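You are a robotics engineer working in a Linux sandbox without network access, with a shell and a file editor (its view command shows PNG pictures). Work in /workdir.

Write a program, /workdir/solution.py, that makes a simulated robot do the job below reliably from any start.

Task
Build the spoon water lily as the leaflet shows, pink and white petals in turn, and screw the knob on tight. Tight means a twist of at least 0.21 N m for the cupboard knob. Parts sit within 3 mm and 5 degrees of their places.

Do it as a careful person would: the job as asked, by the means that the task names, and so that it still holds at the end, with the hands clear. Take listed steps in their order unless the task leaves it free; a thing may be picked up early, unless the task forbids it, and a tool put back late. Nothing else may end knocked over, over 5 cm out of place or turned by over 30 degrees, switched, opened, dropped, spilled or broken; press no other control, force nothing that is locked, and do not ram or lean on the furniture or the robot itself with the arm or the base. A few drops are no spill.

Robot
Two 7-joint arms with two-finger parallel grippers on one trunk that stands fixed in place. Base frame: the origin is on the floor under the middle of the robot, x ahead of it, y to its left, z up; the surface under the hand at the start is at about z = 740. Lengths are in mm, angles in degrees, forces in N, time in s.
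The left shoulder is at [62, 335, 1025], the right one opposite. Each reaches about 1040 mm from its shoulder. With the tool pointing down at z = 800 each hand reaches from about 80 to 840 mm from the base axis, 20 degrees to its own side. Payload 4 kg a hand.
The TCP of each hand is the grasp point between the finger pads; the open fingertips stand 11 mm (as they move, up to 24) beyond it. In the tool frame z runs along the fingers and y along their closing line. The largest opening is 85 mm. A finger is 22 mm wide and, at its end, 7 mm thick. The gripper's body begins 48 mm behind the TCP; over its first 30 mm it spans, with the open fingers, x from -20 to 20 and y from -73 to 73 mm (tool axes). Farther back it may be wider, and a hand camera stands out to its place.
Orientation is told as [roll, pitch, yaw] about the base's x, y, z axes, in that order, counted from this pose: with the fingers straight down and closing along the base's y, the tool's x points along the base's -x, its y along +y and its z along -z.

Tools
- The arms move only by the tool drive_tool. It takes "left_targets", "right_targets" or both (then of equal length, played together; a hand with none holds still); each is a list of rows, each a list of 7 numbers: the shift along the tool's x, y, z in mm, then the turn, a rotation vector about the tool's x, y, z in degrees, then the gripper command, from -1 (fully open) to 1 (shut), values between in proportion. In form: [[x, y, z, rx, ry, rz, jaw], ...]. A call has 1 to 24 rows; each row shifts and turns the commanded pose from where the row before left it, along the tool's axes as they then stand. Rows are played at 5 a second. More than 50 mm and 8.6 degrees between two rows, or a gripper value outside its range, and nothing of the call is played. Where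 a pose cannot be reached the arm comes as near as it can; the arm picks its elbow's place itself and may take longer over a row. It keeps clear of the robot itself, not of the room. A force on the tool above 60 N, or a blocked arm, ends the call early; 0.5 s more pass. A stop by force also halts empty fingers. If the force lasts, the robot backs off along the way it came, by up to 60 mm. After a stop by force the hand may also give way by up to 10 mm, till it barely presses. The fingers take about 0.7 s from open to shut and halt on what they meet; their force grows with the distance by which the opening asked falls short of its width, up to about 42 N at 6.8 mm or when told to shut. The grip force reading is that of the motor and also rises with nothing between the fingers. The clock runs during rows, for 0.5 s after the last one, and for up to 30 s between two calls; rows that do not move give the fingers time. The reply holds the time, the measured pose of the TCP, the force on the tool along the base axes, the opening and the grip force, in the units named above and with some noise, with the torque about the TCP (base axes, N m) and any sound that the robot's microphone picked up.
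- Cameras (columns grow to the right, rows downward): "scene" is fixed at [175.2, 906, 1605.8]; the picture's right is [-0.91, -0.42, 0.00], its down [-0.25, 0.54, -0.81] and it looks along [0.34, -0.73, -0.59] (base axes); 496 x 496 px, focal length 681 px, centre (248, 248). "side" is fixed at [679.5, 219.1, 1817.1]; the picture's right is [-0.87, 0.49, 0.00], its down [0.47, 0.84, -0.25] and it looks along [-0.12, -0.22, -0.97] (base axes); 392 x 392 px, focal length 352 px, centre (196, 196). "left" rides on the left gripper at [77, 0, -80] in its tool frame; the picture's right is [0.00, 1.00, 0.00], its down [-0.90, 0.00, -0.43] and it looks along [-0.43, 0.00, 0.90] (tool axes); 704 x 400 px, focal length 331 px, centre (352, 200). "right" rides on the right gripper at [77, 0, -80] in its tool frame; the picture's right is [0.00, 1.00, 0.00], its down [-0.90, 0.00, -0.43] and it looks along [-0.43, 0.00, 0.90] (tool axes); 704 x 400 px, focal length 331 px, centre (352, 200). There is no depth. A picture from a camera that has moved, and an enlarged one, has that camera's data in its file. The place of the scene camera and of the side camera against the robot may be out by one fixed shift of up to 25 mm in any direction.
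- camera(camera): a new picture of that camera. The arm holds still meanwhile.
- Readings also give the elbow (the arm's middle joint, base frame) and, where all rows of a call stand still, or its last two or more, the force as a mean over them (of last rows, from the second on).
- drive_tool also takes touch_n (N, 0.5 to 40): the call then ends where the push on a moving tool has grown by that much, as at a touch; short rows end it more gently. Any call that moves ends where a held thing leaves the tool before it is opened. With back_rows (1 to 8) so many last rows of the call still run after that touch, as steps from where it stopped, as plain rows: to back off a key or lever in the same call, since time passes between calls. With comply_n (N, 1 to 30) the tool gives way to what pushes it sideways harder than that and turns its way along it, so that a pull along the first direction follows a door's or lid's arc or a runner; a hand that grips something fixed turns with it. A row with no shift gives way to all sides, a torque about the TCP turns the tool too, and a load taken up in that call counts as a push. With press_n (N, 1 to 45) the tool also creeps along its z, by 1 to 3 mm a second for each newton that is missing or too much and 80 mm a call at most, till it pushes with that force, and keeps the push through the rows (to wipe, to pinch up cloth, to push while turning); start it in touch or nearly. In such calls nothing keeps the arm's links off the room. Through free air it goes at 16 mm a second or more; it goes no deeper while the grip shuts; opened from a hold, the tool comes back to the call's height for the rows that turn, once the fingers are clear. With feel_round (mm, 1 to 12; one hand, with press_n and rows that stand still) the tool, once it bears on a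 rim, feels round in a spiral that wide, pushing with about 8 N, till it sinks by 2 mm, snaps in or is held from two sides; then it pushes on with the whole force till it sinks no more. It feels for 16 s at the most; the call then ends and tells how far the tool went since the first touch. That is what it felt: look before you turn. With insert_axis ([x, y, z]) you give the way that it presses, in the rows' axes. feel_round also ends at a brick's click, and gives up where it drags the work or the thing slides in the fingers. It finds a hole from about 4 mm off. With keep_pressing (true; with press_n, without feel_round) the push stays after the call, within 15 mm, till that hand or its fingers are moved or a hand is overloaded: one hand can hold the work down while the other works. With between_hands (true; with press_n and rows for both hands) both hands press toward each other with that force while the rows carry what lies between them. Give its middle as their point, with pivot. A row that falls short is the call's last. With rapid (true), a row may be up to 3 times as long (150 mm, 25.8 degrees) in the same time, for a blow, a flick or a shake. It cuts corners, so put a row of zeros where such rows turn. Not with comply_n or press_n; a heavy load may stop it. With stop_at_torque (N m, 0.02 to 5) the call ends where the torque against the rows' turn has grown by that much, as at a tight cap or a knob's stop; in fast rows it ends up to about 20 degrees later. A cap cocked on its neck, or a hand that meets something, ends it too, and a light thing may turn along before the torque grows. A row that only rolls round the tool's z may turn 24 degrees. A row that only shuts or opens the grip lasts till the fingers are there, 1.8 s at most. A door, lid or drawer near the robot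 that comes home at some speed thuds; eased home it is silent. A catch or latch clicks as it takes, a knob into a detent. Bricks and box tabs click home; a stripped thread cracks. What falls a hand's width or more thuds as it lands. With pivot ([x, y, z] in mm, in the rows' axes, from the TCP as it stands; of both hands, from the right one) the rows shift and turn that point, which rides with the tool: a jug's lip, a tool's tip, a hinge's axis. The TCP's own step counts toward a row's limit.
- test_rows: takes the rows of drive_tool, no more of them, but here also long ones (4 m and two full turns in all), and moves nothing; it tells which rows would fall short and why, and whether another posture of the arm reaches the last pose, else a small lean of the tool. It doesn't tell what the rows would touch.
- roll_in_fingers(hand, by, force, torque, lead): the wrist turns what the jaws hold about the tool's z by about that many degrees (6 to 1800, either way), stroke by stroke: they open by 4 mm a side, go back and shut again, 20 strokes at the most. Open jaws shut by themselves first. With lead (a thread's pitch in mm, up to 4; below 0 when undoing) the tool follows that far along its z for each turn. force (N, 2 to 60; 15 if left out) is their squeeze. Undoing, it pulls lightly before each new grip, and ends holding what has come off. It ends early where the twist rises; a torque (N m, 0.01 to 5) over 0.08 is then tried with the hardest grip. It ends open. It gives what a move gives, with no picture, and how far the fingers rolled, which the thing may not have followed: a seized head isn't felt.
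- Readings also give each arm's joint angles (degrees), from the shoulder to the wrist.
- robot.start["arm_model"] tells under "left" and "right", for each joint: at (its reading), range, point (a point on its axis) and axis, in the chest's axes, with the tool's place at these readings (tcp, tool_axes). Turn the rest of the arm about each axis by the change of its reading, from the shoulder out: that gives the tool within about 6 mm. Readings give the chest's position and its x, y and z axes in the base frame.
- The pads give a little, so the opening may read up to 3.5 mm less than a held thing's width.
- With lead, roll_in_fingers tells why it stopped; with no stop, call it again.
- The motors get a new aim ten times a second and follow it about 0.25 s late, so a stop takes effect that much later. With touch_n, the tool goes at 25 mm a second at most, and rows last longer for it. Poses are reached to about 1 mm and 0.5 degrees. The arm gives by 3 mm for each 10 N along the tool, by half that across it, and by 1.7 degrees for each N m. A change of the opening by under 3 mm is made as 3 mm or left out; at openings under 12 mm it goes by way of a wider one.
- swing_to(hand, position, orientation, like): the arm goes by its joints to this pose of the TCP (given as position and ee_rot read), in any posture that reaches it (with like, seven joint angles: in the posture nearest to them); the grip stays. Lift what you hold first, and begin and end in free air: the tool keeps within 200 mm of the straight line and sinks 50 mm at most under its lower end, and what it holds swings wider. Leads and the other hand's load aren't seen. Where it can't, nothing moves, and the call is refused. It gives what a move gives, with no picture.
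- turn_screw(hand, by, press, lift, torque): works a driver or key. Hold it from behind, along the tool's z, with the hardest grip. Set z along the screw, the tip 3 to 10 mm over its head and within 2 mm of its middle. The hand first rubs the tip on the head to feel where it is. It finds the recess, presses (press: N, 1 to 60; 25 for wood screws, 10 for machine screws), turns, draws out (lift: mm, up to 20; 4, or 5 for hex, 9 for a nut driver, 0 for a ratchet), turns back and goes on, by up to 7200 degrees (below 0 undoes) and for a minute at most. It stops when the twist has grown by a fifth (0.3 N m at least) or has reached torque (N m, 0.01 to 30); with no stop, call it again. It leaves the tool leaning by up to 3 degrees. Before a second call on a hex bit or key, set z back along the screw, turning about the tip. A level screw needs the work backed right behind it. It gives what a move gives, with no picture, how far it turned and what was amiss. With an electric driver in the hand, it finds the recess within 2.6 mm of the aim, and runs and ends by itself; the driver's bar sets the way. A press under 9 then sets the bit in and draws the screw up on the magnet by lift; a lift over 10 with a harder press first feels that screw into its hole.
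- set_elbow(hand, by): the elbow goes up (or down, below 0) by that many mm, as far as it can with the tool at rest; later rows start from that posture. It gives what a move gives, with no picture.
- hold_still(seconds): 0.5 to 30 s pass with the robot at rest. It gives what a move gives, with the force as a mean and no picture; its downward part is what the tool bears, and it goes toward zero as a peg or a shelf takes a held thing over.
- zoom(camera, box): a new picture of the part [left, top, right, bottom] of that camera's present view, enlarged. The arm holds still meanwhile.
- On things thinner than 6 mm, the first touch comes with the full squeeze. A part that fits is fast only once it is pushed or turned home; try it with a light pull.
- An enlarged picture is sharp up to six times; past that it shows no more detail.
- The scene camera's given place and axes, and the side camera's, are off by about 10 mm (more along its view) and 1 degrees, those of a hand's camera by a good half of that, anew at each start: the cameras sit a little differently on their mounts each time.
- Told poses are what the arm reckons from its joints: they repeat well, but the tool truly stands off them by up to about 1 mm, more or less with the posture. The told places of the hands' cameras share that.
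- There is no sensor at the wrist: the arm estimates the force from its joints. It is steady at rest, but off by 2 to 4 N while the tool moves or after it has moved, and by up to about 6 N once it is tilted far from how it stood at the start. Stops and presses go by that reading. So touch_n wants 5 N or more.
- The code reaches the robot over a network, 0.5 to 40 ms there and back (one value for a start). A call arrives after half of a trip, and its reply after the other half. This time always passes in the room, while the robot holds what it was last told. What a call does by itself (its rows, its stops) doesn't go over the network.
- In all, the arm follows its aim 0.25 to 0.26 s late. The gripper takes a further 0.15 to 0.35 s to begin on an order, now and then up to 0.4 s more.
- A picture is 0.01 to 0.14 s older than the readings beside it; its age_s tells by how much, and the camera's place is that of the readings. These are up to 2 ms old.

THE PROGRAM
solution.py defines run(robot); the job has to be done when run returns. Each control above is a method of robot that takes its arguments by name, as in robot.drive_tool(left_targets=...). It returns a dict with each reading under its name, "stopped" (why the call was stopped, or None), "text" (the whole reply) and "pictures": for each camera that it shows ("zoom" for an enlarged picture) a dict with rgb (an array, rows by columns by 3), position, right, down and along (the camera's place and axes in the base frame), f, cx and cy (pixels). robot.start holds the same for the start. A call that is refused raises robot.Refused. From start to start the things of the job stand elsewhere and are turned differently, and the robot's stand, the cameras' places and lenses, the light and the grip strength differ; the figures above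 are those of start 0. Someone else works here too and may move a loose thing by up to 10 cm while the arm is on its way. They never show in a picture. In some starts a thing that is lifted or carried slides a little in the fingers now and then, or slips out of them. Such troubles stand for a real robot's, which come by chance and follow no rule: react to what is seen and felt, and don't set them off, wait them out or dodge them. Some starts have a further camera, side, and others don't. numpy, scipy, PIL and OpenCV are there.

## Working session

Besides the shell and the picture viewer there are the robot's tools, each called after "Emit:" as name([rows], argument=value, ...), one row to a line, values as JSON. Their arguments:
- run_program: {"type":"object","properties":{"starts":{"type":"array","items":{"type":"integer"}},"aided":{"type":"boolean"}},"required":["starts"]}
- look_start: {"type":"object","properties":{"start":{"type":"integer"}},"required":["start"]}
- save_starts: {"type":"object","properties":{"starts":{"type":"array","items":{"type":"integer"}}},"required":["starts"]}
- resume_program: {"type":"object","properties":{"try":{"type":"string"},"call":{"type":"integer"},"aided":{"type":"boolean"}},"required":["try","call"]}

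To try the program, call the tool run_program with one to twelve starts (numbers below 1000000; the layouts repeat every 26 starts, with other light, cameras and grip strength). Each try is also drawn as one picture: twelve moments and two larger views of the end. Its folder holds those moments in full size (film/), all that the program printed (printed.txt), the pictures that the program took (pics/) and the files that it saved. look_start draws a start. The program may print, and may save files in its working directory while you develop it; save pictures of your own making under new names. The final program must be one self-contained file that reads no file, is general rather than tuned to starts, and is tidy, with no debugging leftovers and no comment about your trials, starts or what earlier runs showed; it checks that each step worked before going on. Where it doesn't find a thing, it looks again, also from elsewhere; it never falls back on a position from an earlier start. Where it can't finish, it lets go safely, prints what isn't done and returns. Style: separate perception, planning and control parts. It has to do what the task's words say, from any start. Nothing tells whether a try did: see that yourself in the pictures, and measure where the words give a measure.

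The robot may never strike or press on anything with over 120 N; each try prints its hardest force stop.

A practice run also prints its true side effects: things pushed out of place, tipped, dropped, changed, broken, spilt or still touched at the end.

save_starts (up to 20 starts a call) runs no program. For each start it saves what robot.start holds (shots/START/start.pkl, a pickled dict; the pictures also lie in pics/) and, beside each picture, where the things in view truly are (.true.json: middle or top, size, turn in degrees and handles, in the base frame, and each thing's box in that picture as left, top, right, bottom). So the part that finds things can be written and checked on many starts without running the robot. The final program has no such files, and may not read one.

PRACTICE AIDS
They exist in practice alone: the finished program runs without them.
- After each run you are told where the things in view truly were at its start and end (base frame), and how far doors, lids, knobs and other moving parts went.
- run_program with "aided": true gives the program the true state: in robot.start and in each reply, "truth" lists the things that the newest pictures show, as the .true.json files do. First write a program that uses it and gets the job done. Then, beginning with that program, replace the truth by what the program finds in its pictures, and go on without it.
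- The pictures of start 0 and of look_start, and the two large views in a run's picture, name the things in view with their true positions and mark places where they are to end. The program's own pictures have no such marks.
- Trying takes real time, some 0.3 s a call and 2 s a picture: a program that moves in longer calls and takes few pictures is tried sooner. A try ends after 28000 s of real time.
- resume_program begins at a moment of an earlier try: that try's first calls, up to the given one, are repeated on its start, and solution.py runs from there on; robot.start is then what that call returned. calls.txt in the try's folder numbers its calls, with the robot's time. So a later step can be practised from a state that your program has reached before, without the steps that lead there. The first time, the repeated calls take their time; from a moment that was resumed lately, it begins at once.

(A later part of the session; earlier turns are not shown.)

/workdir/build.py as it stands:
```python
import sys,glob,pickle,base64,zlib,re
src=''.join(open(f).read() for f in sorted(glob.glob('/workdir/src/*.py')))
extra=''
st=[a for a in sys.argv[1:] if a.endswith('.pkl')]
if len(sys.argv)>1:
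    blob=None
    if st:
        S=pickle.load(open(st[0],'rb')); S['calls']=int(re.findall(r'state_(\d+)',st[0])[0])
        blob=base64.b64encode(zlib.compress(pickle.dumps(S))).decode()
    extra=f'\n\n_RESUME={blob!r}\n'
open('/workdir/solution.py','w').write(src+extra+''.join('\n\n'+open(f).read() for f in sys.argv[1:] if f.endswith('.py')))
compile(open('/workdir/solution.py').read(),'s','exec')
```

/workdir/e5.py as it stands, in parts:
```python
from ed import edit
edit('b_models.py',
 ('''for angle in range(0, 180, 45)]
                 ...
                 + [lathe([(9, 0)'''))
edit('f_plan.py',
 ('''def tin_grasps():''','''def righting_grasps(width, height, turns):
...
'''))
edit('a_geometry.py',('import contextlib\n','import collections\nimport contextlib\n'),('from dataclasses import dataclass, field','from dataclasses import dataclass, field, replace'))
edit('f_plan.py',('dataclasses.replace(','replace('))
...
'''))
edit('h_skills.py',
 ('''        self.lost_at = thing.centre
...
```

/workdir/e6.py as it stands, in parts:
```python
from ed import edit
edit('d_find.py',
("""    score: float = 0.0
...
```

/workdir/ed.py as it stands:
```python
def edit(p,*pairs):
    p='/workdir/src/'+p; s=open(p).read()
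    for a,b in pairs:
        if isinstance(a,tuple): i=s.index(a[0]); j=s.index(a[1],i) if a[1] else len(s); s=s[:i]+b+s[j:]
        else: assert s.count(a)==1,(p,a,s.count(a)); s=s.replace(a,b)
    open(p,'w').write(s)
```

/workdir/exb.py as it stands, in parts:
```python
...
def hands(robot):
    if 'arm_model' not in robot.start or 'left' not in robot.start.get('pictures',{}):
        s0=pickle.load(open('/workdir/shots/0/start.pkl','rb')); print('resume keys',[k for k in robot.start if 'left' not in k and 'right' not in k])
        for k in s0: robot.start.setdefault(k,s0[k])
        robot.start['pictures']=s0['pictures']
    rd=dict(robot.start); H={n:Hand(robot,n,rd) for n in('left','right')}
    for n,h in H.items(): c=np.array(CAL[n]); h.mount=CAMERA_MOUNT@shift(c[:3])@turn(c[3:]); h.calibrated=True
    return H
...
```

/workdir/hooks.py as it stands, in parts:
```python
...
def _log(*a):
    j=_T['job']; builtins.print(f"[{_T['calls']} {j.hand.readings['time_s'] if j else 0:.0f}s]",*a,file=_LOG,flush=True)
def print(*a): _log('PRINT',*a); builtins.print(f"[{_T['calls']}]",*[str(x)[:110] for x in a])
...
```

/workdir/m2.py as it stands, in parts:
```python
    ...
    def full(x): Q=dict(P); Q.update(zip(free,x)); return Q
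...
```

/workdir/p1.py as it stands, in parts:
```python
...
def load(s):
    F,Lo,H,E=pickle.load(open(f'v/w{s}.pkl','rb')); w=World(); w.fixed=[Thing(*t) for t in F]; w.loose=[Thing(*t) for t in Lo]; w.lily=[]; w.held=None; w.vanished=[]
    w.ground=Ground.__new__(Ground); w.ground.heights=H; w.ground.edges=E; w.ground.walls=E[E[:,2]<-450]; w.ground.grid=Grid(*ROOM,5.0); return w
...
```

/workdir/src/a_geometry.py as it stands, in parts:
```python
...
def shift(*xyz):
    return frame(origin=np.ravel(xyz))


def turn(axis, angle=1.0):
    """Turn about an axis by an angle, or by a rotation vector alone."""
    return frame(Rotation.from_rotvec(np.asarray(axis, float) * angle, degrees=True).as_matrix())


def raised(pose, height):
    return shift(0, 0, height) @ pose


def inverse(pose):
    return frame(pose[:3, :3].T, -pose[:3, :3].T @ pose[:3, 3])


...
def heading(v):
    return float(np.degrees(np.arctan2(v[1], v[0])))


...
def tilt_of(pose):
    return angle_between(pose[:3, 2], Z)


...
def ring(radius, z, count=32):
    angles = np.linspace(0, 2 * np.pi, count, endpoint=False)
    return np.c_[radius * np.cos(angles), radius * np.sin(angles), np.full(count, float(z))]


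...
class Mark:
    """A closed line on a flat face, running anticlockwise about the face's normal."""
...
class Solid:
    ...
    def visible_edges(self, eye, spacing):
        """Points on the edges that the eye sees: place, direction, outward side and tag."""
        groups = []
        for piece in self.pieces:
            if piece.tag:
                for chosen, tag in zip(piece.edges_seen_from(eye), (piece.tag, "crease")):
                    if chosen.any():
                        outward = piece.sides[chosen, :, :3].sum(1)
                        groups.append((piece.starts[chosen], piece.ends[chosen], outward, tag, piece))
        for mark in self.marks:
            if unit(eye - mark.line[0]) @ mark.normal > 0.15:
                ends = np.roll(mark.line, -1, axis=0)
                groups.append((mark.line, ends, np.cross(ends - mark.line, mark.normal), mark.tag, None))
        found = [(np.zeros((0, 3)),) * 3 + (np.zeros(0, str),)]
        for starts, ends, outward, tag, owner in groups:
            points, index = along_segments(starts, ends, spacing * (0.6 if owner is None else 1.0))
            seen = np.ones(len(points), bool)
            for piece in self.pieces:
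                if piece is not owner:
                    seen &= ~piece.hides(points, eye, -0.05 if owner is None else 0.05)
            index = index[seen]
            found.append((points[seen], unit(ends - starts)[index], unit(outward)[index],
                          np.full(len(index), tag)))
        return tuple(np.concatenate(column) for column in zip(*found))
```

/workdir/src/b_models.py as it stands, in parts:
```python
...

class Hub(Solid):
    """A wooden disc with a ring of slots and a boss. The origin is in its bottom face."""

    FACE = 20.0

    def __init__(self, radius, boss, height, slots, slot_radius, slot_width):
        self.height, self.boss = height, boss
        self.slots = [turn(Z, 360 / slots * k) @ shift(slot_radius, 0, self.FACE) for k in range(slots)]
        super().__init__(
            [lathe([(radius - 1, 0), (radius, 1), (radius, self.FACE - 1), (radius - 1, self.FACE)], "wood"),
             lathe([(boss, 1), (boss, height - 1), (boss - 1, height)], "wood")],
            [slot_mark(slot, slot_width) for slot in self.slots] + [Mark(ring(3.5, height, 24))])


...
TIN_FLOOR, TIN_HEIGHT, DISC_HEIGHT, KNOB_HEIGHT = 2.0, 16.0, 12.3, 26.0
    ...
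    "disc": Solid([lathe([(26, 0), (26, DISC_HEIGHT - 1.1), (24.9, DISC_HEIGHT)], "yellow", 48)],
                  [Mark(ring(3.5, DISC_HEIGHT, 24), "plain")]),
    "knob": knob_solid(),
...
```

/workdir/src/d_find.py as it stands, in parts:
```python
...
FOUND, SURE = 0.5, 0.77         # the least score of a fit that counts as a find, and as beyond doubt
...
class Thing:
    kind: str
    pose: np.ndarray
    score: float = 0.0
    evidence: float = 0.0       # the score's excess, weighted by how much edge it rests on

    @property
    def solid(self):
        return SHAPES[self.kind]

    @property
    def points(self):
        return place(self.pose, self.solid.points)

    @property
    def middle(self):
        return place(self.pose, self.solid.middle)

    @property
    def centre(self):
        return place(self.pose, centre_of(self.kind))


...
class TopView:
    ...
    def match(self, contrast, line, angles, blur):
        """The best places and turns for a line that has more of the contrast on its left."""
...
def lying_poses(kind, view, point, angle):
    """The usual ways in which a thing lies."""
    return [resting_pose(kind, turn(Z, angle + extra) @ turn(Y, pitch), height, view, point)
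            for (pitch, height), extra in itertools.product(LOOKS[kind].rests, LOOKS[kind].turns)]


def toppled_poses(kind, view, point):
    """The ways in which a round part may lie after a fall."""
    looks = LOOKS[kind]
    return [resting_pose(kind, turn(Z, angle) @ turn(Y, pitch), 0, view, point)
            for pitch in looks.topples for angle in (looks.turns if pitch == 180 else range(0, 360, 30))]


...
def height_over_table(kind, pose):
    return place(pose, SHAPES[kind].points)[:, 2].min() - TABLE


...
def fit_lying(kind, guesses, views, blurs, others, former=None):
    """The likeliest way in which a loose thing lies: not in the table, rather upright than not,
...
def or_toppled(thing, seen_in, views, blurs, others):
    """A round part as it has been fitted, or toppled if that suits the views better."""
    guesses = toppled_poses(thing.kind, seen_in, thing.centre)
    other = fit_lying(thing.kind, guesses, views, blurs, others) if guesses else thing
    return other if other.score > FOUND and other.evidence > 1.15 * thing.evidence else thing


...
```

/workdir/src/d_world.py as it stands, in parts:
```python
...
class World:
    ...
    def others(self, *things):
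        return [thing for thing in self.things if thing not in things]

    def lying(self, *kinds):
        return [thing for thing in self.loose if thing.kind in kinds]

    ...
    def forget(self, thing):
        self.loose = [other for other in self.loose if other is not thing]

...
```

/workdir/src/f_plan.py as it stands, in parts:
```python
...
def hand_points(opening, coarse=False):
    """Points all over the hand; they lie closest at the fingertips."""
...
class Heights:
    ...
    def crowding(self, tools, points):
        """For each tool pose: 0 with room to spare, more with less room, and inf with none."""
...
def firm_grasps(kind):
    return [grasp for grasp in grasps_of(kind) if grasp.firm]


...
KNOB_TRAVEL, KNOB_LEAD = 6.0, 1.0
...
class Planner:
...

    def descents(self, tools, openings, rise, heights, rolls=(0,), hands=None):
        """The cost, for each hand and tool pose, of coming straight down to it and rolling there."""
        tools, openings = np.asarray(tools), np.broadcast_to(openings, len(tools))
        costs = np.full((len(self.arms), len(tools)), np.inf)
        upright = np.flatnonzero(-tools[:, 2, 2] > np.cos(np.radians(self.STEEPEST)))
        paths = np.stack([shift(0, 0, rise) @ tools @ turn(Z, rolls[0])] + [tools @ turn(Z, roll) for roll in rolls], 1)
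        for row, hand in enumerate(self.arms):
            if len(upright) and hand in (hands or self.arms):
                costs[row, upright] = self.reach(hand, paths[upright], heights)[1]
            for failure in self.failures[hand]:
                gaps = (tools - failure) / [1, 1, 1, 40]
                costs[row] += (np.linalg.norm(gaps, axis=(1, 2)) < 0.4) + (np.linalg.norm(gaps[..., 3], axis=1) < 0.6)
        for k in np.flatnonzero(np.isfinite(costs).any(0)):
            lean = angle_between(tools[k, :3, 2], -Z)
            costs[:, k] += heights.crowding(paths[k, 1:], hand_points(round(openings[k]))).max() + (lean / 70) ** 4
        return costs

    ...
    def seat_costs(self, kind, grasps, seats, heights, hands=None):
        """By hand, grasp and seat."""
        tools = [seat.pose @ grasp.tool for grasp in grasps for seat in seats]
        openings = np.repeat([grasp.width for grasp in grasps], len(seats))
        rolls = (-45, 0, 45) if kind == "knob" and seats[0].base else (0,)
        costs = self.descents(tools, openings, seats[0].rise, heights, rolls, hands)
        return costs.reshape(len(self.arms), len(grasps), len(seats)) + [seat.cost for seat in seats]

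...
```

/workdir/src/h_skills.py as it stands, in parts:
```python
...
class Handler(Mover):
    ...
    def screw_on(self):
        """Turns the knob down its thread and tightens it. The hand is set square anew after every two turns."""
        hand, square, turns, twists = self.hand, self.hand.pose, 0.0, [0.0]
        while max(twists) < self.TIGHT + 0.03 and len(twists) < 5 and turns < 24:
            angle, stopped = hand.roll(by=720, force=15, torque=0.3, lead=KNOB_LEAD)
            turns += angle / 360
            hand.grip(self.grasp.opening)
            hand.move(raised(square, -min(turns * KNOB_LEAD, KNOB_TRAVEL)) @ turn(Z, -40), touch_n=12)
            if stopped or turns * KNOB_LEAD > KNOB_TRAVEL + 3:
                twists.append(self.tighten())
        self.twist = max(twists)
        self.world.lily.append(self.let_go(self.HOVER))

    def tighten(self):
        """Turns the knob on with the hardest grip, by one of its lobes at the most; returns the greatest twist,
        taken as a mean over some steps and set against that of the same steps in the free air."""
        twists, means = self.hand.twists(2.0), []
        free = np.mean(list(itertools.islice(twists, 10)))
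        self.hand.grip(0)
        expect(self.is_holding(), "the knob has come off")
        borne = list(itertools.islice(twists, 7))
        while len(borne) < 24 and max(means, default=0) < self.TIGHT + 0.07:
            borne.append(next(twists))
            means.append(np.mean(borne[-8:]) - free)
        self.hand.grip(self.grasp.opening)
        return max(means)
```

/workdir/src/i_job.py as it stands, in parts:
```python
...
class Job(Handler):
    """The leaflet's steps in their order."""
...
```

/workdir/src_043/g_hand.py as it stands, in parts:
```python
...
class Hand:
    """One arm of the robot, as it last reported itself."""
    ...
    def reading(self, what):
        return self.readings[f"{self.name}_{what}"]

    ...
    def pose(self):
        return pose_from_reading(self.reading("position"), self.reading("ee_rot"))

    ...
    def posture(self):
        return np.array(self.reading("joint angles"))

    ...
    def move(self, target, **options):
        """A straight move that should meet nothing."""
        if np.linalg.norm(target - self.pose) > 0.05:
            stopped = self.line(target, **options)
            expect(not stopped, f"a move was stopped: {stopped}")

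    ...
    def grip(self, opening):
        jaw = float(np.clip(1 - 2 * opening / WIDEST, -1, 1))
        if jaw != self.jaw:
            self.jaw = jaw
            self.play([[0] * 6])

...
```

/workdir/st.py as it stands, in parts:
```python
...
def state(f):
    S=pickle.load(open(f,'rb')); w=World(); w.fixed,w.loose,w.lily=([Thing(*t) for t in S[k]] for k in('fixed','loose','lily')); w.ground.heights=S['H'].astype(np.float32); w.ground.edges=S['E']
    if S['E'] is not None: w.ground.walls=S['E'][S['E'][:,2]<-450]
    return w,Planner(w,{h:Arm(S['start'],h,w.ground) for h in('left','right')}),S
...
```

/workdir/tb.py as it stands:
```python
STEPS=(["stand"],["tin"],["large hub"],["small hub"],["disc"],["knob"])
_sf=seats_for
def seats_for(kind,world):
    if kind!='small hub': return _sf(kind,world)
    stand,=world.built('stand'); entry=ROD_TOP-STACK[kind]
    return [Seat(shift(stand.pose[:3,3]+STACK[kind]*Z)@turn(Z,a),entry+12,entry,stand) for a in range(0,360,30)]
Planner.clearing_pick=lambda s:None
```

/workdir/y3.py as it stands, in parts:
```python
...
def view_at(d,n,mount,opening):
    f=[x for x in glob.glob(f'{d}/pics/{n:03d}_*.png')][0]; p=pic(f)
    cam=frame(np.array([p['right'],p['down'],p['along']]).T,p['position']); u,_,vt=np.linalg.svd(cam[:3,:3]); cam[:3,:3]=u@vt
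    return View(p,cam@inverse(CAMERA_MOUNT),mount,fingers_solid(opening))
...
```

View /workdir/v/kk.jpg

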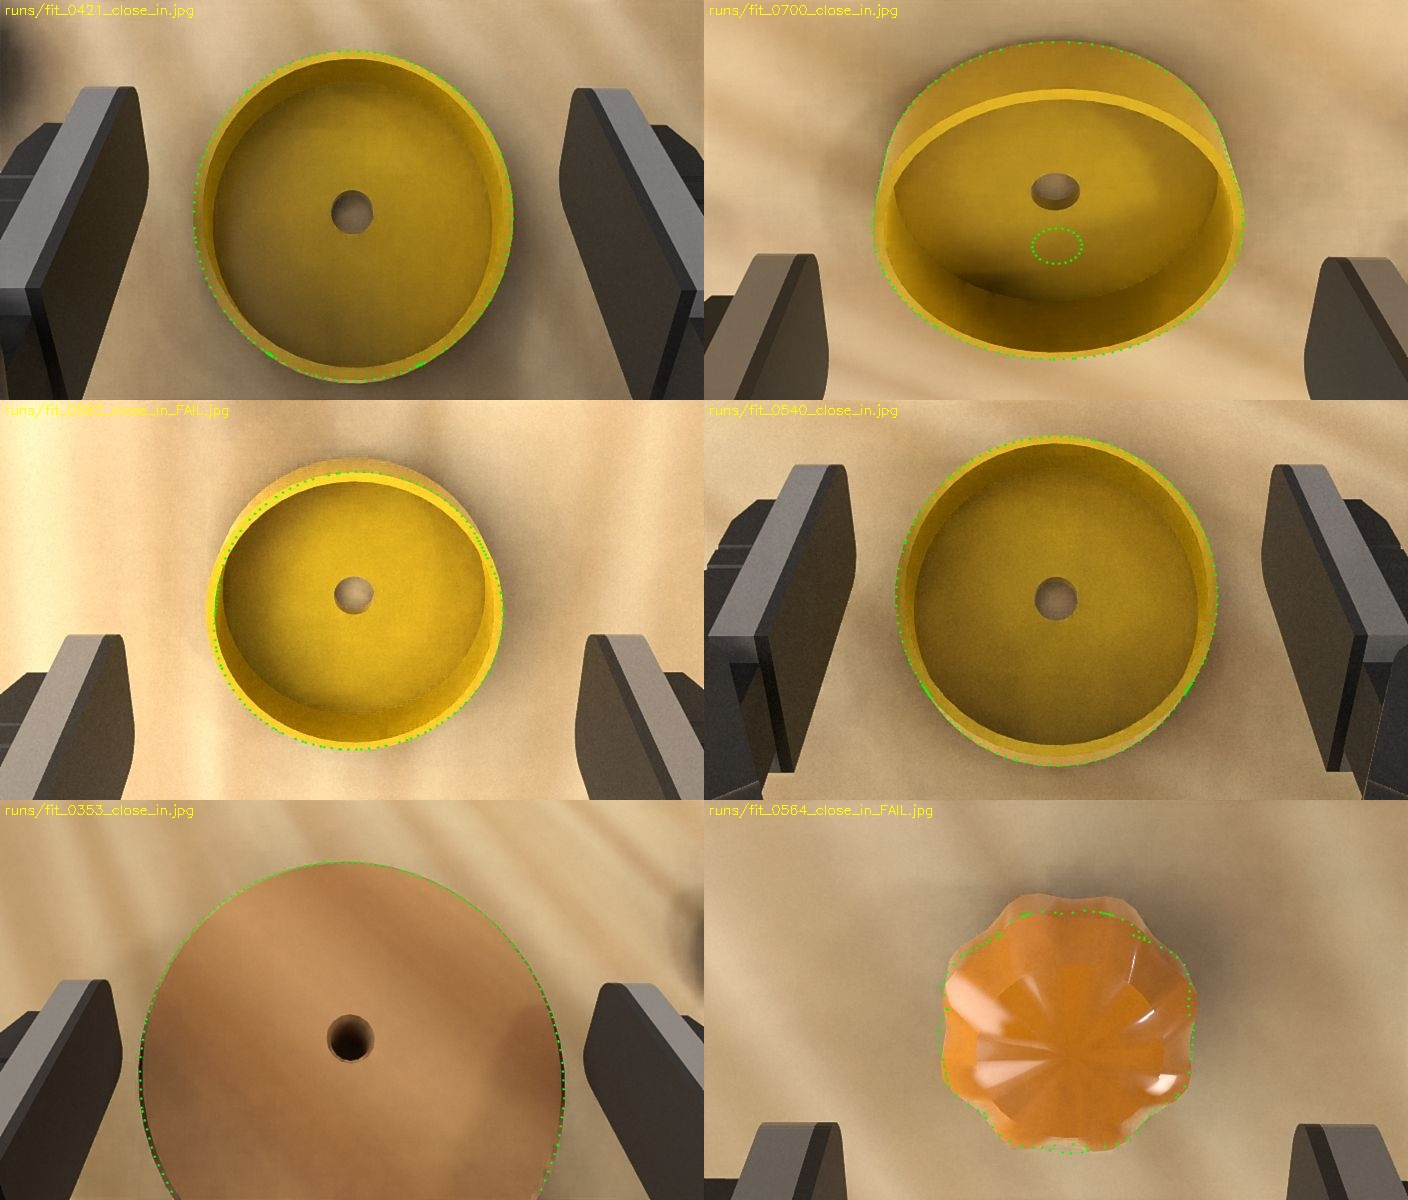

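```bash
cd /workdir && cat > e7.py <<'E'
from ed import edit
edit('a_geometry.py',
("""            for piece in self.pieces:
                if piece is not owner:
""","""            for piece in self.pieces:
                if piece is not owner and len(self.pieces) > 1:
"""))
edit('b_models.py',
("""class Hub(Solid):""","""def underside_mark(radius, z, tag="hole"):
    return Mark(ring(radius, z)[::-1], tag, -Z)


class Hub(Solid):"""),
("[Mark(ring(3.5, height, 24))])","[Mark(ring(3.5, height, 24)),\n                                                                     underside_mark(3.5, 0)])"),
("""[Mark(ring(3.5, DISC_HEIGHT, 24), "plain")]),""","""[Mark(ring(3.5, DISC_HEIGHT, 24), "plain"), underside_mark(3.5, DISC_HEIGHT - 1.6, "plain"),
                   underside_mark(24.5, 0)]),"""))
E
PYTHONPATH=/workdir python e7.py
cat > y5.py <<'E'
from y3 import *
def nums(d): return sorted(int(os.path.basename(f).split('_')[0]) for f in glob.glob(d+'/pics/*_zoom.png'))
def cases(d):
    L=open(d+'/log.txt').read().split('\n'); N=nums(d)
    for i,l in enumerate(L):
        m=re.match(r'\[(\d+) \d+s\] TAKE (\w+) (disc|knob|large hub|small hub) \[(.*?)\].* w(\d+) ',l)
        if not m: continue
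        w,_,S=state(f'{d}/state_{int(m[1]):04d}.pkl'); t,=w.lying(m[3]); c=[x for x in L[i+1:i+5] if 'close_in' in x]
        if not c: continue
        n=int(c[0][1:].split()[0]); tm=float(c[0].split()[1][:-2]); P=[]
        for x in N:
            if not n<x<n*1.05+75: continue
            j=json.load(open(f'{d}/pics/{x:03d}_zoom.json')); r=t.middle-j['position']; z=r@j['along']
            if 100<z<215 and abs(r@j['right']/z*j['f']+j['cx']-352)<60 and abs(r@j['down']/z*j['f']+j['cy']-200)<50 and abs(j['f']/z)>1.5 and not os.path.exists(f'{d}/pics/{x-1:03d}_zoom.json'): P.append(x)
        if P: yield w,t,view_at(d,P[0],S['mounts'][m[2]],int(m[5])+12),P[0]
for d in sys.argv[1:]:
    for w,t,v,k in cases(d):
        b=(2,1,.5,.3); up=fit_lying(t.kind,lying_poses(t.kind,v,t.centre,heading(t.pose[:,0]))+[t.pose]*(tilt_of(t.pose)<20),[v],b,w.others(t))
        o=fit_lying(t.kind,toppled_poses(t.kind,v,up.centre),[v],b,w.others(t)); top=o.score>FOUND and o.evidence>1.15*up.evidence
        print(t.kind,d[5:8],d[-2:],k,'was %3.0f'%tilt_of(t.pose),'up %.2f/%.0f top %.2f/%.0f t%.0f h%.0f'%(up.score,up.evidence,o.score,o.evidence,tilt_of(o.pose),height_over_table(o.kind,o.pose)),'TOP' if top else '','<<<<' if top!=(tilt_of(t.pose)>20) else '',flush=True)
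E
export OMP_NUM_THREADS=1 OPENBLAS_NUM_THREADS=1
(python y5.py runs/043_start{57,58,60,61,63} runs/034_start{29,31,32} runs/046_start3 > v/a.txt 2>&1 &); python y5.py runs/043_start{65,66,68,69,73} runs/034_start{34,35,36} runs/046_start{11,20} > v/b.txt 2>&1; sleep 8; cat v/a.txt v/b.txt | grep 'disc\|046\|<<' | sort -k1,3 | awk '{printf "%s | ", $0; if (NR%2==0) print ""}'
cat > ex20.py <<'E'
_call=Hand.call
def _c(s,control,**k):
    r=_call(s,control,**k); _log('  ',control,s.pose[:3,3].round(1),np.array(s.reading('ee_rot')),s.posture,s.opening,s.force,r.get('stopped'),[x for x in r if not x.startswith(('left','right','chest','time','text','pict','stopped','hardest'))], r['text'][-150:].replace('\n',' ') if 'short' in r['text'] else ''); return r
Hand.call=_c
def _do(s):
    t,=s.world.lying('knob'); s.world.forget(t); s.hand=s.hands['right']; s.grasp=firm_grasps('knob')[0]
    s.world.held=Thing('knob',inverse(s.grasp.tool)); s.hand.jaw=1.0; s.screw_on()
Job.do=_do
E
python build.py hooks.py tb.py ex20.py runs/046_start20/state_0787.pkl
```

```text
disc 034 31 1443 was   0 up 0.71/44 top 0.55/21 t158 h0   | disc 034 32 1309 was   0 up 0.81/64 top 0.56/25 t180 h1   | 
disc 034 34 1254 was   0 up 0.78/59 top 0.43/-33 t180 h0   | disc 034 35 1239 was   0 up 0.82/66 top 0.53/12 t180 h1   | 
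disc 034 36 1347 was   0 up 0.82/67 top 0.35/-65 t170 h0   | disc 043 57 1411 was   0 up 0.80/63 top 0.47/-11 t158 h0   | 
disc 043 57 1429 was   7 up 0.29/-34 top 0.00/-0 t180 h0   | disc 043 58 1110 was   0 up 0.41/-19 top 0.32/-80 t180 h15   | 
disc 043 61 1251 was   0 up 0.83/68 top 0.42/-38 t180 h1   | disc 043 63 1355 was   0 up 0.83/68 top 0.38/-53 t170 h0   | 
disc 043 65 1581 was   0 up 0.81/65 top 0.34/-72 t170 h0   | disc 043 66 1357 was   0 up 0.77/56 top 0.62/53 t158 h0   | 
disc 043 68 1069 was   0 up 0.81/65 top 0.53/12 t180 h0   | disc 043 73 1345 was   0 up 0.81/65 top 0.49/-6 t180 h0   | 
disc 046 11 694 was   0 up 0.81/64 top 0.43/-32 t162 h0   | disc 046 11 749 was   0 up 0.74/51 top 0.84/152 t180 h1 TOP <<<< | 
disc 046 11 850 was 180 up 0.66/29 top 0.83/139 t180 h1 TOP  | disc 046 11 901 was   0 up 0.82/67 top 0.41/-40 t180 h0   | 
disc 046 20 528 was   0 up 0.82/66 top 0.34/-69 t161 h0   | disc 046 20 584 was 180 up 0.73/47 top 0.82/145 t180 h2 TOP  | 
disc 046 20 630 was   0 up 0.66/32 top 0.83/149 t180 h1 TOP <<<< | disc 046 20 630 was 180 up 0.76/54 top 0.83/150 t180 h0 TOP  | 
disc 046 20 695 was   0 up 0.83/69 top 0.51/5 t180 h1   | disc 046 t3 405 was   0 up 0.81/65 top 0.41/-39 t158 h0   | 
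disc 046 t3 459 was 180 up 0.67/35 top 0.84/153 t180 h2 TOP  | disc 046 t3 510 was 180 up 0.33/-27 top 0.79/131 t180 h1 TOP  | 
disc 046 t3 563 was   0 up 0.82/68 top 0.49/-3 t180 h0   | knob 046 11 1053 was   0 up 0.73/29 top 0.56/8 t56 h1   | 
knob 046 11 947 was   0 up 0.72/33 top 0.54/6 t88 h0   | knob 046 11 965 was  61 up 0.40/-13 top 0.45/-10 t79 h0  <<<< | 
knob 046 20 744 was   0 up 0.74/44 top 0.61/19 t67 h1   | knob 046 20 797 was  86 up 0.54/7 top 0.76/40 t88 h1 TOP  | 
knob 046 20 851 was   0 up 0.71/26 top 0.62/15 t55 h2   | knob 046 t3 611 was   0 up 0.49/-1 top 0.58/11 t57 h18 TOP <<<< | 
knob 046 t3 611 was  48 up 0.73/29 top 0.59/13 t61 h3  <<<< | large hub 043 58 213 was   0 up 0.28/-88 top 0.55/8 t180 h5 TOP <<<< | 
large hub 046 11 335 was   0 up 0.85/149 top 0.71/33 t180 h0   | large hub 046 11 393 was 180 up 0.26/-89 top 0.81/39 t180 h0 TOP  | 
large hub 046 11 393 was 180 up 0.27/-88 top 0.81/39 t180 h0 TOP  | large hub 046 11 490 was   0 up 0.83/159 top 0.72/41 t180 h0   | 
large hub 046 20 193 was   0 up 0.85/154 top 0.71/34 t180 h0   | large hub 046 20 301 was   0 up 0.12/-176 top 0.20/-49 t145 h0   | 
large hub 046 20 301 was 180 up 0.12/-180 top 0.17/-63 t144 h0  <<<< | large hub 046 20 339 was   0 up 0.16/-146 top 0.59/11 t138 h6 TOP <<<< | 
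large hub 046 t3 182 was   0 up 0.83/86 top 0.73/15 t168 h0   | large hub 046 t3 182 was   0 up 0.84/154 top 0.72/36 t180 h0   | 
small hub 043 58 720 was   0 up 0.36/-52 top 0.52/2 t134 h8 TOP <<<< | small hub 046 11 539 was   0 up 0.83/131 top 0.67/30 t167 h0   | 
small hub 046 11 596 was 126 up 0.19/-116 top 0.81/62 t126 h0 TOP  | small hub 046 11 649 was   0 up 0.84/129 top 0.62/20 t136 h0   | 
small hub 046 20 376 was   0 up 0.84/138 top 0.65/27 t180 h0   | small hub 046 20 428 was 126 up 0.24/-85 top 0.82/112 t126 h0 TOP  | 
small hub 046 20 495 was   0 up 0.22/-101 top 0.52/2 t129 h4 TOP <<<< | small hub 046 t3 248 was   0 up 0.82/103 top 0.52/3 t180 h5   | 
small hub 046 t3 303 was 126 up 0.17/-138 top 0.82/69 t126 h0 TOP  | small hub 046 t3 358 was   0 up 0.83/119 top 0.57/12 t134 h0   | 
```

Emit:
resume_program(try="046_start20", call=824)

```text
start 20: the program ran to its end; ended at 1536 s after 90 calls; force stops 0; side effects: none; picture: runs/047_start20/film.png
truly, at the start (base frame, mm): lily stand middle [672.0, -33.0, 795.0], turned -114.0 degrees; tart tin middle [565.0, -278.0, 748.0], turned 94.0 degrees; large hub middle [361.0, -374.0, 756.0], turned -57.0 degrees; soup spoon middle [545.0, 417.0, 743.0], turned -28.0 degrees; soup spoon middle [567.0, 261.0, 743.0], turned 86.0 degrees; soup spoon middle [437.0, 279.0, 743.0], turned -149.0 degrees; soup spoon middle [502.0, 139.0, 743.0], turned -122.0 degrees; soup spoon middle [837.0, 316.0, 743.0], turned -156.0 degrees; soup spoon middle [675.0, 461.0, 743.0], turned -103.0 degrees; soup spoon middle [540.0, 2.0, 743.0], turned 161.0 degrees; soup spoon middle [794.0, 205.0, 743.0], turned 24.0 degrees; small hub middle [691.0, -492.0, 761.0], turned -66.0 degrees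; teaspoon middle [749.0, 98.0, 742.0], turned 171.0 degrees; teaspoon middle [425.0, -220.0, 742.0], turned 102.0 degrees; teaspoon middle [842.0, -533.0, 742.0], turned 114.0 degrees; teaspoon middle [734.0, -216.0, 760.0], turned -161.0 degrees
truly, at the end (base frame, mm): lily stand middle [676.0, -32.0, 795.0], turned -133.0 degrees; tart tin middle [677.0, -32.0, 770.0], turned 71.0 degrees; large hub middle [676.0, -32.0, 780.0], turned 116.0 degrees; soup spoon middle [545.0, 417.0, 743.0], turned -28.0 degrees; soup spoon middle [567.0, 261.0, 743.0], turned 86.0 degrees; soup spoon middle [437.0, 279.0, 743.0], turned -149.0 degrees; soup spoon middle [502.0, 139.0, 743.0], turned -122.0 degrees; soup spoon middle [837.0, 316.0, 743.0], turned -156.0 degrees; soup spoon middle [675.0, 461.0, 743.0], turned -103.0 degrees; soup spoon middle [540.0, 2.0, 743.0], turned 161.0 degrees; soup spoon middle [794.0, 205.0, 743.0], turned 24.0 degrees; small hub middle [677.0, -32.0, 818.0], turned 100.0 degrees; teaspoon middle [749.0, 98.0, 742.0], turned 171.0 degrees; teaspoon middle [425.0, -220.0, 742.0], turned 102.0 degrees; teaspoon middle [842.0, -533.0, 742.0], turned 114.0 degrees; teaspoon middle [734.0, -216.0, 760.0], turned -161.0 degrees
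[874] The lily is built, and its knob is tightened with about 0.25 N m.
```

```bash
cd /workdir && grep -v '  call ' runs/047_start20/log.txt | sed -E 's/ +/ /g' | cut -c1-220 | awk 'NR<16 || /roll|tighten/' ; grep -n 'class Arm' -A90 src/e_arm.py | cut -d- -f2-
```

```text
[788 1289s] roll_in_fingers [673. -32.7 879.6] [-2.3 1.9 43.4] [ 33.1 63.3 24.9 33. -19.3 87.1 -156.6] 46.8 [-1. -0.4 -1.6] None ['fingers rolled', 'strokes'] 
[789 1291s] drive_tool [673. -32.7 879.6] [-2.3 1.9 43.4] [ 33.1 63.3 24.9 33. -19.3 87.1 -156.6] 42.9 [-1. -0.5 -1.6] None [] 
[790 1293s] drive_tool [672.3 -32.2 880. ] [-2.6 0. 11.1] [ 43.5 77.3 98.9 35.6 -86.9 105.3 -175.1] 42.9 [ 0.4 -0.6 -3. ] None [] allow a turn about the tool's z of: [0.0, -350.0] chest position: [-0.1, 0.0, 1024.9] ches
[791 1311s] roll_in_fingers [653.5 -32.1 879.8] [ 3.3 -0.7 -168.6] [ 46.6 71.4 80.1 41.5 -66.9 97.9 6.4] 0.0 [-1.6 1.2 -2.7] the grip shut on nothing ['fingers rolled', 'strokes'] 
[792 1312s] drive_tool [653.5 -32.1 879.8] [ 3.3 -0.7 -168.6] [ 46.6 71.3 80.1 41.5 -66.9 97.9 6.4] 42.9 [-1.2 1.4 -3. ] None [] 
[793 1315s] drive_tool [673.6 -31.5 880.8] [ 0.7 -2.4 -95.6] [ 42.1 70.6 73.4 34.6 -63.1 96.8 75.8] 42.9 [-2. 0.8 -3.2] None [] 
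[794 1316s] drive_tool [673.6 -31.7 880.9] [ 0.7 -2.4 -97.8] [ 42. 70.7 73.4 34.4 -63.1 96.9 73.5] 42.9 [-2.6 -0.3 -2.6] None [] 
[795 1317s] drive_tool [673.6 -31.7 880.8] [ 0.7 -2.4 -99.8] [ 41.9 70.7 73.4 34.1 -63.1 97.1 71.4] 42.9 [-2.8 -0.3 -2.4] None [] 
[796 1318s] drive_tool [673.6 -31.7 880.7] [ 0.7 -2.4 -101.8] [ 41.8 70.8 73.3 33.9 -63.2 97.2 69.3] 42.9 [-0.3 0.3 -3.3] None [] 
[797 1320s] drive_tool [673.6 -31.9 882.1] [ 1.2 -2.5 -103.8] [ 42.3 70.6 73.6 34.6 -63. 96.8 67.6] 42.9 [-1.3 1. -4.7] None [] 
[798 1321s] drive_tool [673.4 -31.9 881.2] [ 1.2 -2.4 -105.8] [ 42.2 70.7 73.6 34.5 -63. 96.9 65.5] 42.9 [-1.5 2.3 -2.4] None [] 
[799 1322s] drive_tool [673.7 -31.8 882. ] [ 1.2 -2.4 -107.8] [ 42. 70.7 73.5 34. -63. 97.1 63.3] 42.9 [-2. 0.2 -1.9] None [] 
[800 1323s] drive_tool [673.9 -32. 880.9] [ 1.2 -2.4 -109.8] [ 41.9 70.8 73.5 33.9 -63.1 97.2 61.3] 42.9 [-1.9 0.4 -2.1] None [] 
[801 1324s] drive_tool [673.7 -31.7 882. ] [ 1.2 -2.4 -111.8] [ 41.7 70.8 73.5 33.5 -63.1 97.4 59.1] 42.9 [-1.3 0.6 -0.4] None [] 
[802 1325s] drive_tool [673.6 -31.8 880.9] [ 1.2 -2.4 -113.8] [ 41.7 70.9 73.4 33.4 -63.2 97.5 57. ] 42.9 [-0.6 2.5 -1.6] None [] 
[829 1355s] tighten 0.096 d=[ 3.79 -2.97 -1.1 ] r=[ 0.9 -0.4 67.8] 
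[830 1418s] roll_in_fingers [680.1 -26.6 876.7] [ 3.4 -0.4 -164.1] [ 31.6 65.3 19.6 28.1 -14.4 88.9 -6.7] 46.8 [-0.6 0.2 -2.2] None ['fingers rolled', 'strokes'] 
[833 1482s] roll_in_fingers [680. -28. 877.8] [ 2.6 1. 166.4] [ 29.2 64.6 10. 28.8 -6.4 87.8 -38.1] 45.9 [-1.7 0. -3.8] the twist at the wrist rose to the torque asked for ['fingers rolled', 'strokes'] 
[871 1526s] tighten 0.247 d=[ 0.77 -0.48 0.26] r=[ 0.1 0.2 68.2] 
[874 1529s] PRINT The lily is built, and its knob is tightened with about 0.25 N m.
7:class Arm:
    """The kinematics of one arm, for many postures at once."""

    ELBOW_TWISTS = (0.0, -15.0, 15.0, -30.0, 30.0, -50.0, 50.0)
    MARGINS = np.array([8.0, 8.0, 8.0, 5.0, 8.0, 4.0, 5.0])
    LEAST_BENDS = {1: -30.0, 3: 20.0, 5: 12.0}     # of the shoulder, the elbow and the wrist

    def __init__(self, start, hand, ground):
        self.ground, model = ground, start["arm_model"][hand]
        chest = frame(np.array(start["chest axes"]).T, start["chest position"])
        self.points, self.axes = place(chest, model["point"]), unit(np.array(model["axis"]) @ chest[:3, :3].T)
        self.tool = chest @ frame(np.array(model["tool_axes"]).T, model["tcp"])
        tool, points, axes, _ = self.forward(-np.array([model["at"]]))
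        self.tool, self.points, self.axes = tool[0], points[0], axes[0]
        self.low, self.high = np.array(model["range"]).T + [self.MARGINS, -self.MARGINS]
        self.low[list(self.LEAST_BENDS)] = list(self.LEAST_BENDS.values())
        self.shoulder = self.points[1]
        self.wrist = place(inverse(self.tool), self.points[5])
        self.links = np.linalg.norm(self.points[[3, 5]] - self.points[[1, 3]], axis=1)

    def forward(self, postures, joints=7):
        """Tool poses, the joints' points and axes, and the turn that the first joints make."""
        moved = np.tile(np.eye(4), (len(postures), 1, 1))
        points, axes = [], []
        for point, axis, angles in list(zip(self.points, self.axes, np.radians(postures).T))[:joints]:
            points.append(moved[:, :3, :3] @ point + moved[:, :3, 3])
            axes.append(moved[:, :3, :3] @ axis)
            cross = np.cross(np.eye(3), axis)
            angles = angles[:, None, None]
            moved[:, :3, :3] = moved[:, :3, :3] @ (np.eye(3) + np.sin(angles) * cross
                                                   + (1 - np.cos(angles)) * cross @ cross)
            moved[:, :3, 3] = points[-1] - moved[:, :3, :3] @ point
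        return moved @ self.tool, np.stack(points, 1), np.stack(axes, 1), moved

    def solve(self, poses, twists):
        """Elbow-up postures for the poses with the third joint given; NaN where there is none."""
        wrists = poses[:, :3, :3] @ self.wrist + poses[:, :3, 3]
        reach = wrists - self.shoulder
        upper, fore = self.links
        bend = np.arccos(np.clip(((reach ** 2).sum(1) - upper ** 2 - fore ** 2) / (2 * upper * fore), -1, 0.98))
        lean = (np.arctan2(np.hypot(reach[:, 0], reach[:, 1]), reach[:, 2])
                - np.arctan2(fore * np.sin(bend), upper + fore * np.cos(bend)))
        signs = np.sign(self.axes[:, 2])
        postures = np.zeros((len(poses), 7))
        postures[:, [0, 1, 3]] = np.degrees([signs[0] * np.arctan2(reach[:, 1], reach[:, 0]), lean, bend]).T
        postures[:, 2] = twists
        for _ in range(7):
            _, points, axes, moved = self.forward(postures, 4)
            wrist = moved[:, :3, :3] @ self.points[5] + moved[:, :3, 3]
            slopes = np.cross(axes, wrist[:, None] - points)[:, [0, 1, 3]]
            steps = np.linalg.solve(slopes @ slopes.transpose(0, 2, 1) + 25 * np.eye(3),
                                    slopes @ (wrists - wrist)[..., None])[..., 0]
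            postures[:, [0, 1, 3]] += np.degrees(np.clip(steps, -0.4, 0.4))
        rest = moved[:, :3, :3].transpose(0, 2, 1) @ poses[:, :3, :3] @ self.tool[:3, :3].T
        postures[:, 4] = signs[4] * np.degrees(np.arctan2(rest[:, 1, 2], rest[:, 0, 2]))
        postures[:, 5] = np.degrees(np.arccos(np.clip(rest[:, 2, 2], -1, 1)))
        postures[:, 6] = signs[6] * np.degrees(np.arctan2(rest[:, 2, 1], -rest[:, 2, 0]))
        good = (np.linalg.norm(wrists - wrist, axis=1) < 1) & (self.room(postures) > 0).all(1)
        return np.where(good[:, None], postures, np.nan)

    def room(self, postures):
        return np.minimum(postures - self.low, self.high - postures)

    def wall_room(self, postures):
        """How far the forearm's axis is from what may hang on the walls."""
        joints = self.forward(postures, 6)[1]
        return self.ground.room_by_walls(np.linspace(joints[:, 3], joints[:, 5], 4)).min(0)

    def strain(self, postures):
        """It grows toward the joints' limits, with the elbow's twist and near the walls."""
        strain = (np.maximum(1 - self.room(postures) / 15, 0) ** 2).sum(1) + np.abs(postures[:, 2]) / 50
        valid = np.isfinite(strain)
        strain[valid] += (np.maximum(110 - self.wall_room(postures[valid]), 0) / 18) ** 2
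        return strain

    def postures_along(self, paths):
        """For each short path of tool poses, the easiest postures that follow it, and their strain."""
        paths = np.array(paths)
        count, length, twists = len(paths), paths.shape[1], len(self.ELBOW_TWISTS)
        found = self.solve(np.repeat(paths, twists, axis=0).reshape(-1, 4, 4),
                           np.tile(np.repeat(self.ELBOW_TWISTS, length), count)).reshape(count, twists, length, 7)
        strain = self.strain(found.reshape(-1, 7)).reshape(found.shape[:3]).max(2)
        jumps = np.abs(np.diff(found, axis=2)).max((2, 3), initial=0)
        strain = np.where(jumps < 60, np.nan_to_num(strain, nan=np.inf), np.inf)
        best = strain.argmin(1)
        return found[np.arange(count), best], strain[np.arange(count), best]
```

```bash
cd /workdir && cat > e8.py <<'E'
from ed import edit
edit('d_find.py',("other.score > FOUND and other.evidence","other.score > 0.65 and other.evidence"))
edit('g_hand.py',('''    @property
    def opening(self):''','''    @property
    def wrist_roll(self):
        """How far the last joint stands from its middle, counted about the tool's z."""
        return self.posture[6] * np.sign(self.arm.axes[6] @ self.arm.tool[:3, 2])

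    @property
    def opening(self):'''))
edit('h_skills.py',
("""            hand.grip(self.grasp.opening)
            hand.move(raised(square, -min(turns * KNOB_LEAD, KNOB_TRAVEL)) @ turn(Z, -40), touch_n=12)
""","""            self.square_up(raised(square, -min(turns * KNOB_LEAD, KNOB_TRAVEL)))
"""),
("""    def tighten(self):""",'''    def square_up(self, square):
        """Brings the open hand back onto the axis of a pose, with room for the wrist to turn on."""
        self.hand.grip(self.grasp.opening)
        for share in (0.0, 0.5, 1.0):
            turned = self.hand.pose @ turn(Z, share * (-35 - self.hand.wrist_roll))
            self.hand.move(square @ turn(Z, heading((inverse(square) @ turned)[:, 0])), touch_n=12)

    def tighten(self):'''))
edit('f_plan.py',
(("    def descents(self","        for row, hand in enumerate(self.arms):\n            if len(upright)"),'''    def descents(self, tools, openings, rise, heights, hands=None):
        """The cost, for each hand and tool pose, of coming straight down to it."""
        tools, openings = np.asarray(tools), np.broadcast_to(openings, len(tools))
        costs = np.full((len(self.arms), len(tools)), np.inf)
        upright = np.flatnonzero(-tools[:, 2, 2] > np.cos(np.radians(self.STEEPEST)))
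        paths = np.stack([shift(0, 0, rise) @ tools, tools], 1)
'''),
("heights.crowding(paths[k, 1:], hand_points(round(openings[k]))).max()","heights.crowding([tools[k]], hand_points(round(openings[k])))[0]"),
("""        rolls = (-45, 0, 45) if kind == "knob" and seats[0].base else (0,)
        costs = self.descents(tools, openings, seats[0].rise, heights, rolls, hands)""","""        costs = self.descents(tools, openings, seats[0].rise, heights, hands)"""))
E
PYTHONPATH=/workdir python e8.py; grep -n 'seat_costs(' src/*.py | cut -c1-160;  python build.py hooks.py tb.py ex20.py runs/046_start20/state_0787.pkl
```

```text
src/f_plan.py:344:    def seat_costs(self, kind, grasps, seats, heights, hands=None):
src/f_plan.py:353:        costs = self.seat_costs(load.kind, [Grasp(inverse(load.pose), width, width, 0.0)], seats, self.heights(), [hand])
src/f_plan.py:368:                costs = self.seat_costs("teaspoon", grasps, seats, heights).min(0)
src/f_plan.py:413:        placing = self.seat_costs(kinds[0], grasps, seats, self.heights())
src/f_plan.py:461:            placing = self.seat_costs(kind, grasps, wanted, self.heights(moved)).min(2)
src/f_plan.py:542:                    placing = self.seat_costs(thing.kind, [grasps[k] for k in some], rests, heights, [hand])
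```

Emit:
resume_program(try="046_start20", call=824)

```text
start 20: the program ran to its end; ended at 1469 s after 46 calls; force stops 0; side effects: none; picture: runs/048_start20/film.png
truly, at the start (base frame, mm): lily stand middle [672.0, -33.0, 795.0], turned -114.0 degrees; tart tin middle [565.0, -278.0, 748.0], turned 94.0 degrees; large hub middle [361.0, -374.0, 756.0], turned -57.0 degrees; soup spoon middle [545.0, 417.0, 743.0], turned -28.0 degrees; soup spoon middle [567.0, 261.0, 743.0], turned 86.0 degrees; soup spoon middle [437.0, 279.0, 743.0], turned -149.0 degrees; soup spoon middle [502.0, 139.0, 743.0], turned -122.0 degrees; soup spoon middle [837.0, 316.0, 743.0], turned -156.0 degrees; soup spoon middle [675.0, 461.0, 743.0], turned -103.0 degrees; soup spoon middle [540.0, 2.0, 743.0], turned 161.0 degrees; soup spoon middle [794.0, 205.0, 743.0], turned 24.0 degrees; small hub middle [691.0, -492.0, 761.0], turned -66.0 degrees; teaspoon middle [749.0, 98.0, 742.0], turned 171.0 degrees; teaspoon middle [425.0, -220.0, 742.0], turned 102.0 degrees; teaspoon middle [842.0, -533.0, 742.0], turned 114.0 degrees; teaspoon middle [734.0, -216.0, 760.0], turned -161.0 degrees
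truly, at the end (base frame, mm): lily stand middle [672.0, -33.0, 795.0], turned -115.0 degrees; tart tin middle [673.0, -34.0, 770.0], turned 89.0 degrees; large hub middle [673.0, -33.0, 780.0], turned 135.0 degrees; soup spoon middle [545.0, 417.0, 743.0], turned -28.0 degrees; soup spoon middle [567.0, 261.0, 743.0], turned 86.0 degrees; soup spoon middle [437.0, 279.0, 743.0], turned -149.0 degrees; soup spoon middle [502.0, 139.0, 743.0], turned -122.0 degrees; soup spoon middle [837.0, 316.0, 743.0], turned -156.0 degrees; soup spoon middle [675.0, 461.0, 743.0], turned -103.0 degrees; soup spoon middle [540.0, 2.0, 743.0], turned 161.0 degrees; soup spoon middle [794.0, 205.0, 743.0], turned 24.0 degrees; small hub middle [673.0, -33.0, 818.0], turned 120.0 degrees; teaspoon middle [749.0, 98.0, 742.0], turned 171.0 degrees; teaspoon middle [425.0, -220.0, 742.0], turned 102.0 degrees; teaspoon middle [842.0, -533.0, 742.0], turned 114.0 degrees; teaspoon middle [734.0, -216.0, 760.0], turned -161.0 degrees
[830] The lily is built, and its knob is tightened with about 0.29 N m.
```

```bash
cd /workdir && grep -v '  call ' runs/048_start20/log.txt | sed -E 's/ +/ /g' | cut -c1-150 | awk 'NR<20 || /roll|tighten/'; python build.py hooks.py
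```

```text
[788 1289s] roll_in_fingers [673. -32.7 879.6] [-2.3 1.9 43.4] [ 33.1 63.3 24.9 33. -19.3 87.1 -156.6] 46.8 [-1. -0.4 -1.6] None ['fingers rolled', 's
[789 1291s] drive_tool [673. -32.7 879.6] [-2.3 1.9 43.4] [ 33.1 63.3 24.9 33. -19.3 87.1 -156.6] 42.9 [-1. -0.5 -1.6] None [] 
[790 1291s] drive_tool [673.4 -31. 881.7] [-2. 1.5 43.4] [ 33. 63.1 24.7 33.1 -19.5 86.9 -156.5] 42.9 [-1.7 0.2 -4.4] None [] 
[791 1295s] drive_tool [674.1 -30.9 881.7] [ 1.7 2.1 139.5] [ 29.5 62.6 10.1 32.6 -6.3 85.9 -64.8] 42.9 [-1.3 1. -2.1] None [] 
[792 1298s] drive_tool [674. -31.3 882.4] [ 1.7 -1.8 -121.1] [25.7 62.6 -5.1 32.6 6.9 85.6 30.3] 42.9 [ 0.5 0.5 -1.3] None [] 
[793 1349s] roll_in_fingers [672.6 -32.1 878.7] [-1.1 2.3 58.6] [ 31.8 63.3 20.8 32.3 -16.2 87.3 -142.4] 46.5 [-1.8 0.9 -2.4] None ['fingers rolled', 
[794 1350s] drive_tool [672.6 -32.2 878.7] [-1.1 2.3 58.6] [ 31.8 63.3 20.8 32.3 -16.2 87.3 -142.4] 43.5 [-1.8 0.8 -2.4] None [] 
[795 1351s] drive_tool [673.5 -31.5 880. ] [-1.6 2.2 58.6] [ 32.1 63.2 21. 32.5 -16. 86.9 -142.5] 43.5 [-2.7 -0.5 -1.7] None [] 
[796 1354s] drive_tool [674.2 -32.2 880.5] [ 1.8 1.8 147.5] [ 28.7 62.2 7.4 33.4 -4.1 85.1 -57.4] 43.5 [-1.4 0.1 -2.8] None [] 
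[797 1358s] drive_tool [673.3 -31.2 880. ] [ 1.2 -2. -120.2] [25.3 63.2 -6.6 31.8 8. 86.3 30.9] 43.5 [ 1. 0.2 -2.2] None [] 
[798 1411s] roll_in_fingers [673.4 -32.8 877.3] [-1. 1.9 59.8] [ 31.5 63. 19.9 33.3 -15.7 86.2 -141.1] 46.8 [-1.6 1. -1.8] None ['fingers rolled', 'st
[799 1412s] drive_tool [673.4 -32.8 877.3] [-1. 1.9 59.8] [ 31.5 63. 19.9 33.3 -15.7 86.2 -141.1] 42.9 [-1.6 1. -1.7] None [] 
[800 1413s] drive_tool [673.4 -30.6 877.7] [-1.6 2.3 59.8] [ 32.1 63.2 20.2 32.8 -15.3 86.5 -141.6] 42.9 [-1. -1.1 -1.3] None [] 
[801 1416s] drive_tool [673.3 -32.5 878.2] [ 1.8 1.3 148.1] [ 28.3 62.5 6.6 33.2 -3.7 85.3 -56.8] 42.9 [-1.7 -1. -2.7] None [] 
[802 1419s] drive_tool [674.7 -31.1 877.9] [ 1.6 -2.1 -120. ] [25.3 63.3 -6.9 32. 8.7 85.8 30.9] 42.9 [-0.2 0.5 -2.5] None [] 
[803 1434s] roll_in_fingers [672.8 -30.8 877.9] [ 0.2 -2.6 -90.8] [ 24.4 63.4 -11. 32.1 12.3 86.1 58.8] 45.9 [-0.7 0. -1.8] the twist at the wrist ros
[804 1435s] drive_tool [672.8 -30.8 877.9] [ 0.2 -2.6 -90.8] [ 24.4 63.4 -11. 32.1 12.3 86.1 58.8] 42.9 [-0.7 0.1 -1.7] None [] 
[805 1436s] drive_tool [673.5 -31.4 878.2] [ 0.1 -2.6 -90.8] [ 24.3 63.6 -11. 31.7 12.2 86.4 58.9] 42.9 [-1.2 0. -1.4] None [] 
[806 1436s] drive_tool [673.6 -31.4 877.1] [ 0.6 -2.4 -102.9] [24.6 63.5 -9.3 32. 10.5 86. 47.4] 42.9 [-1.9 0.1 -2.1] None [] 
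[827 1459s] tighten 0.294 d=[-0.64 0.3 -0.07] r=[-0.1 -0. 36.2] 
[830 1462s] PRINT The lily is built, and its knob is tightened with about 0.29 N m.
```

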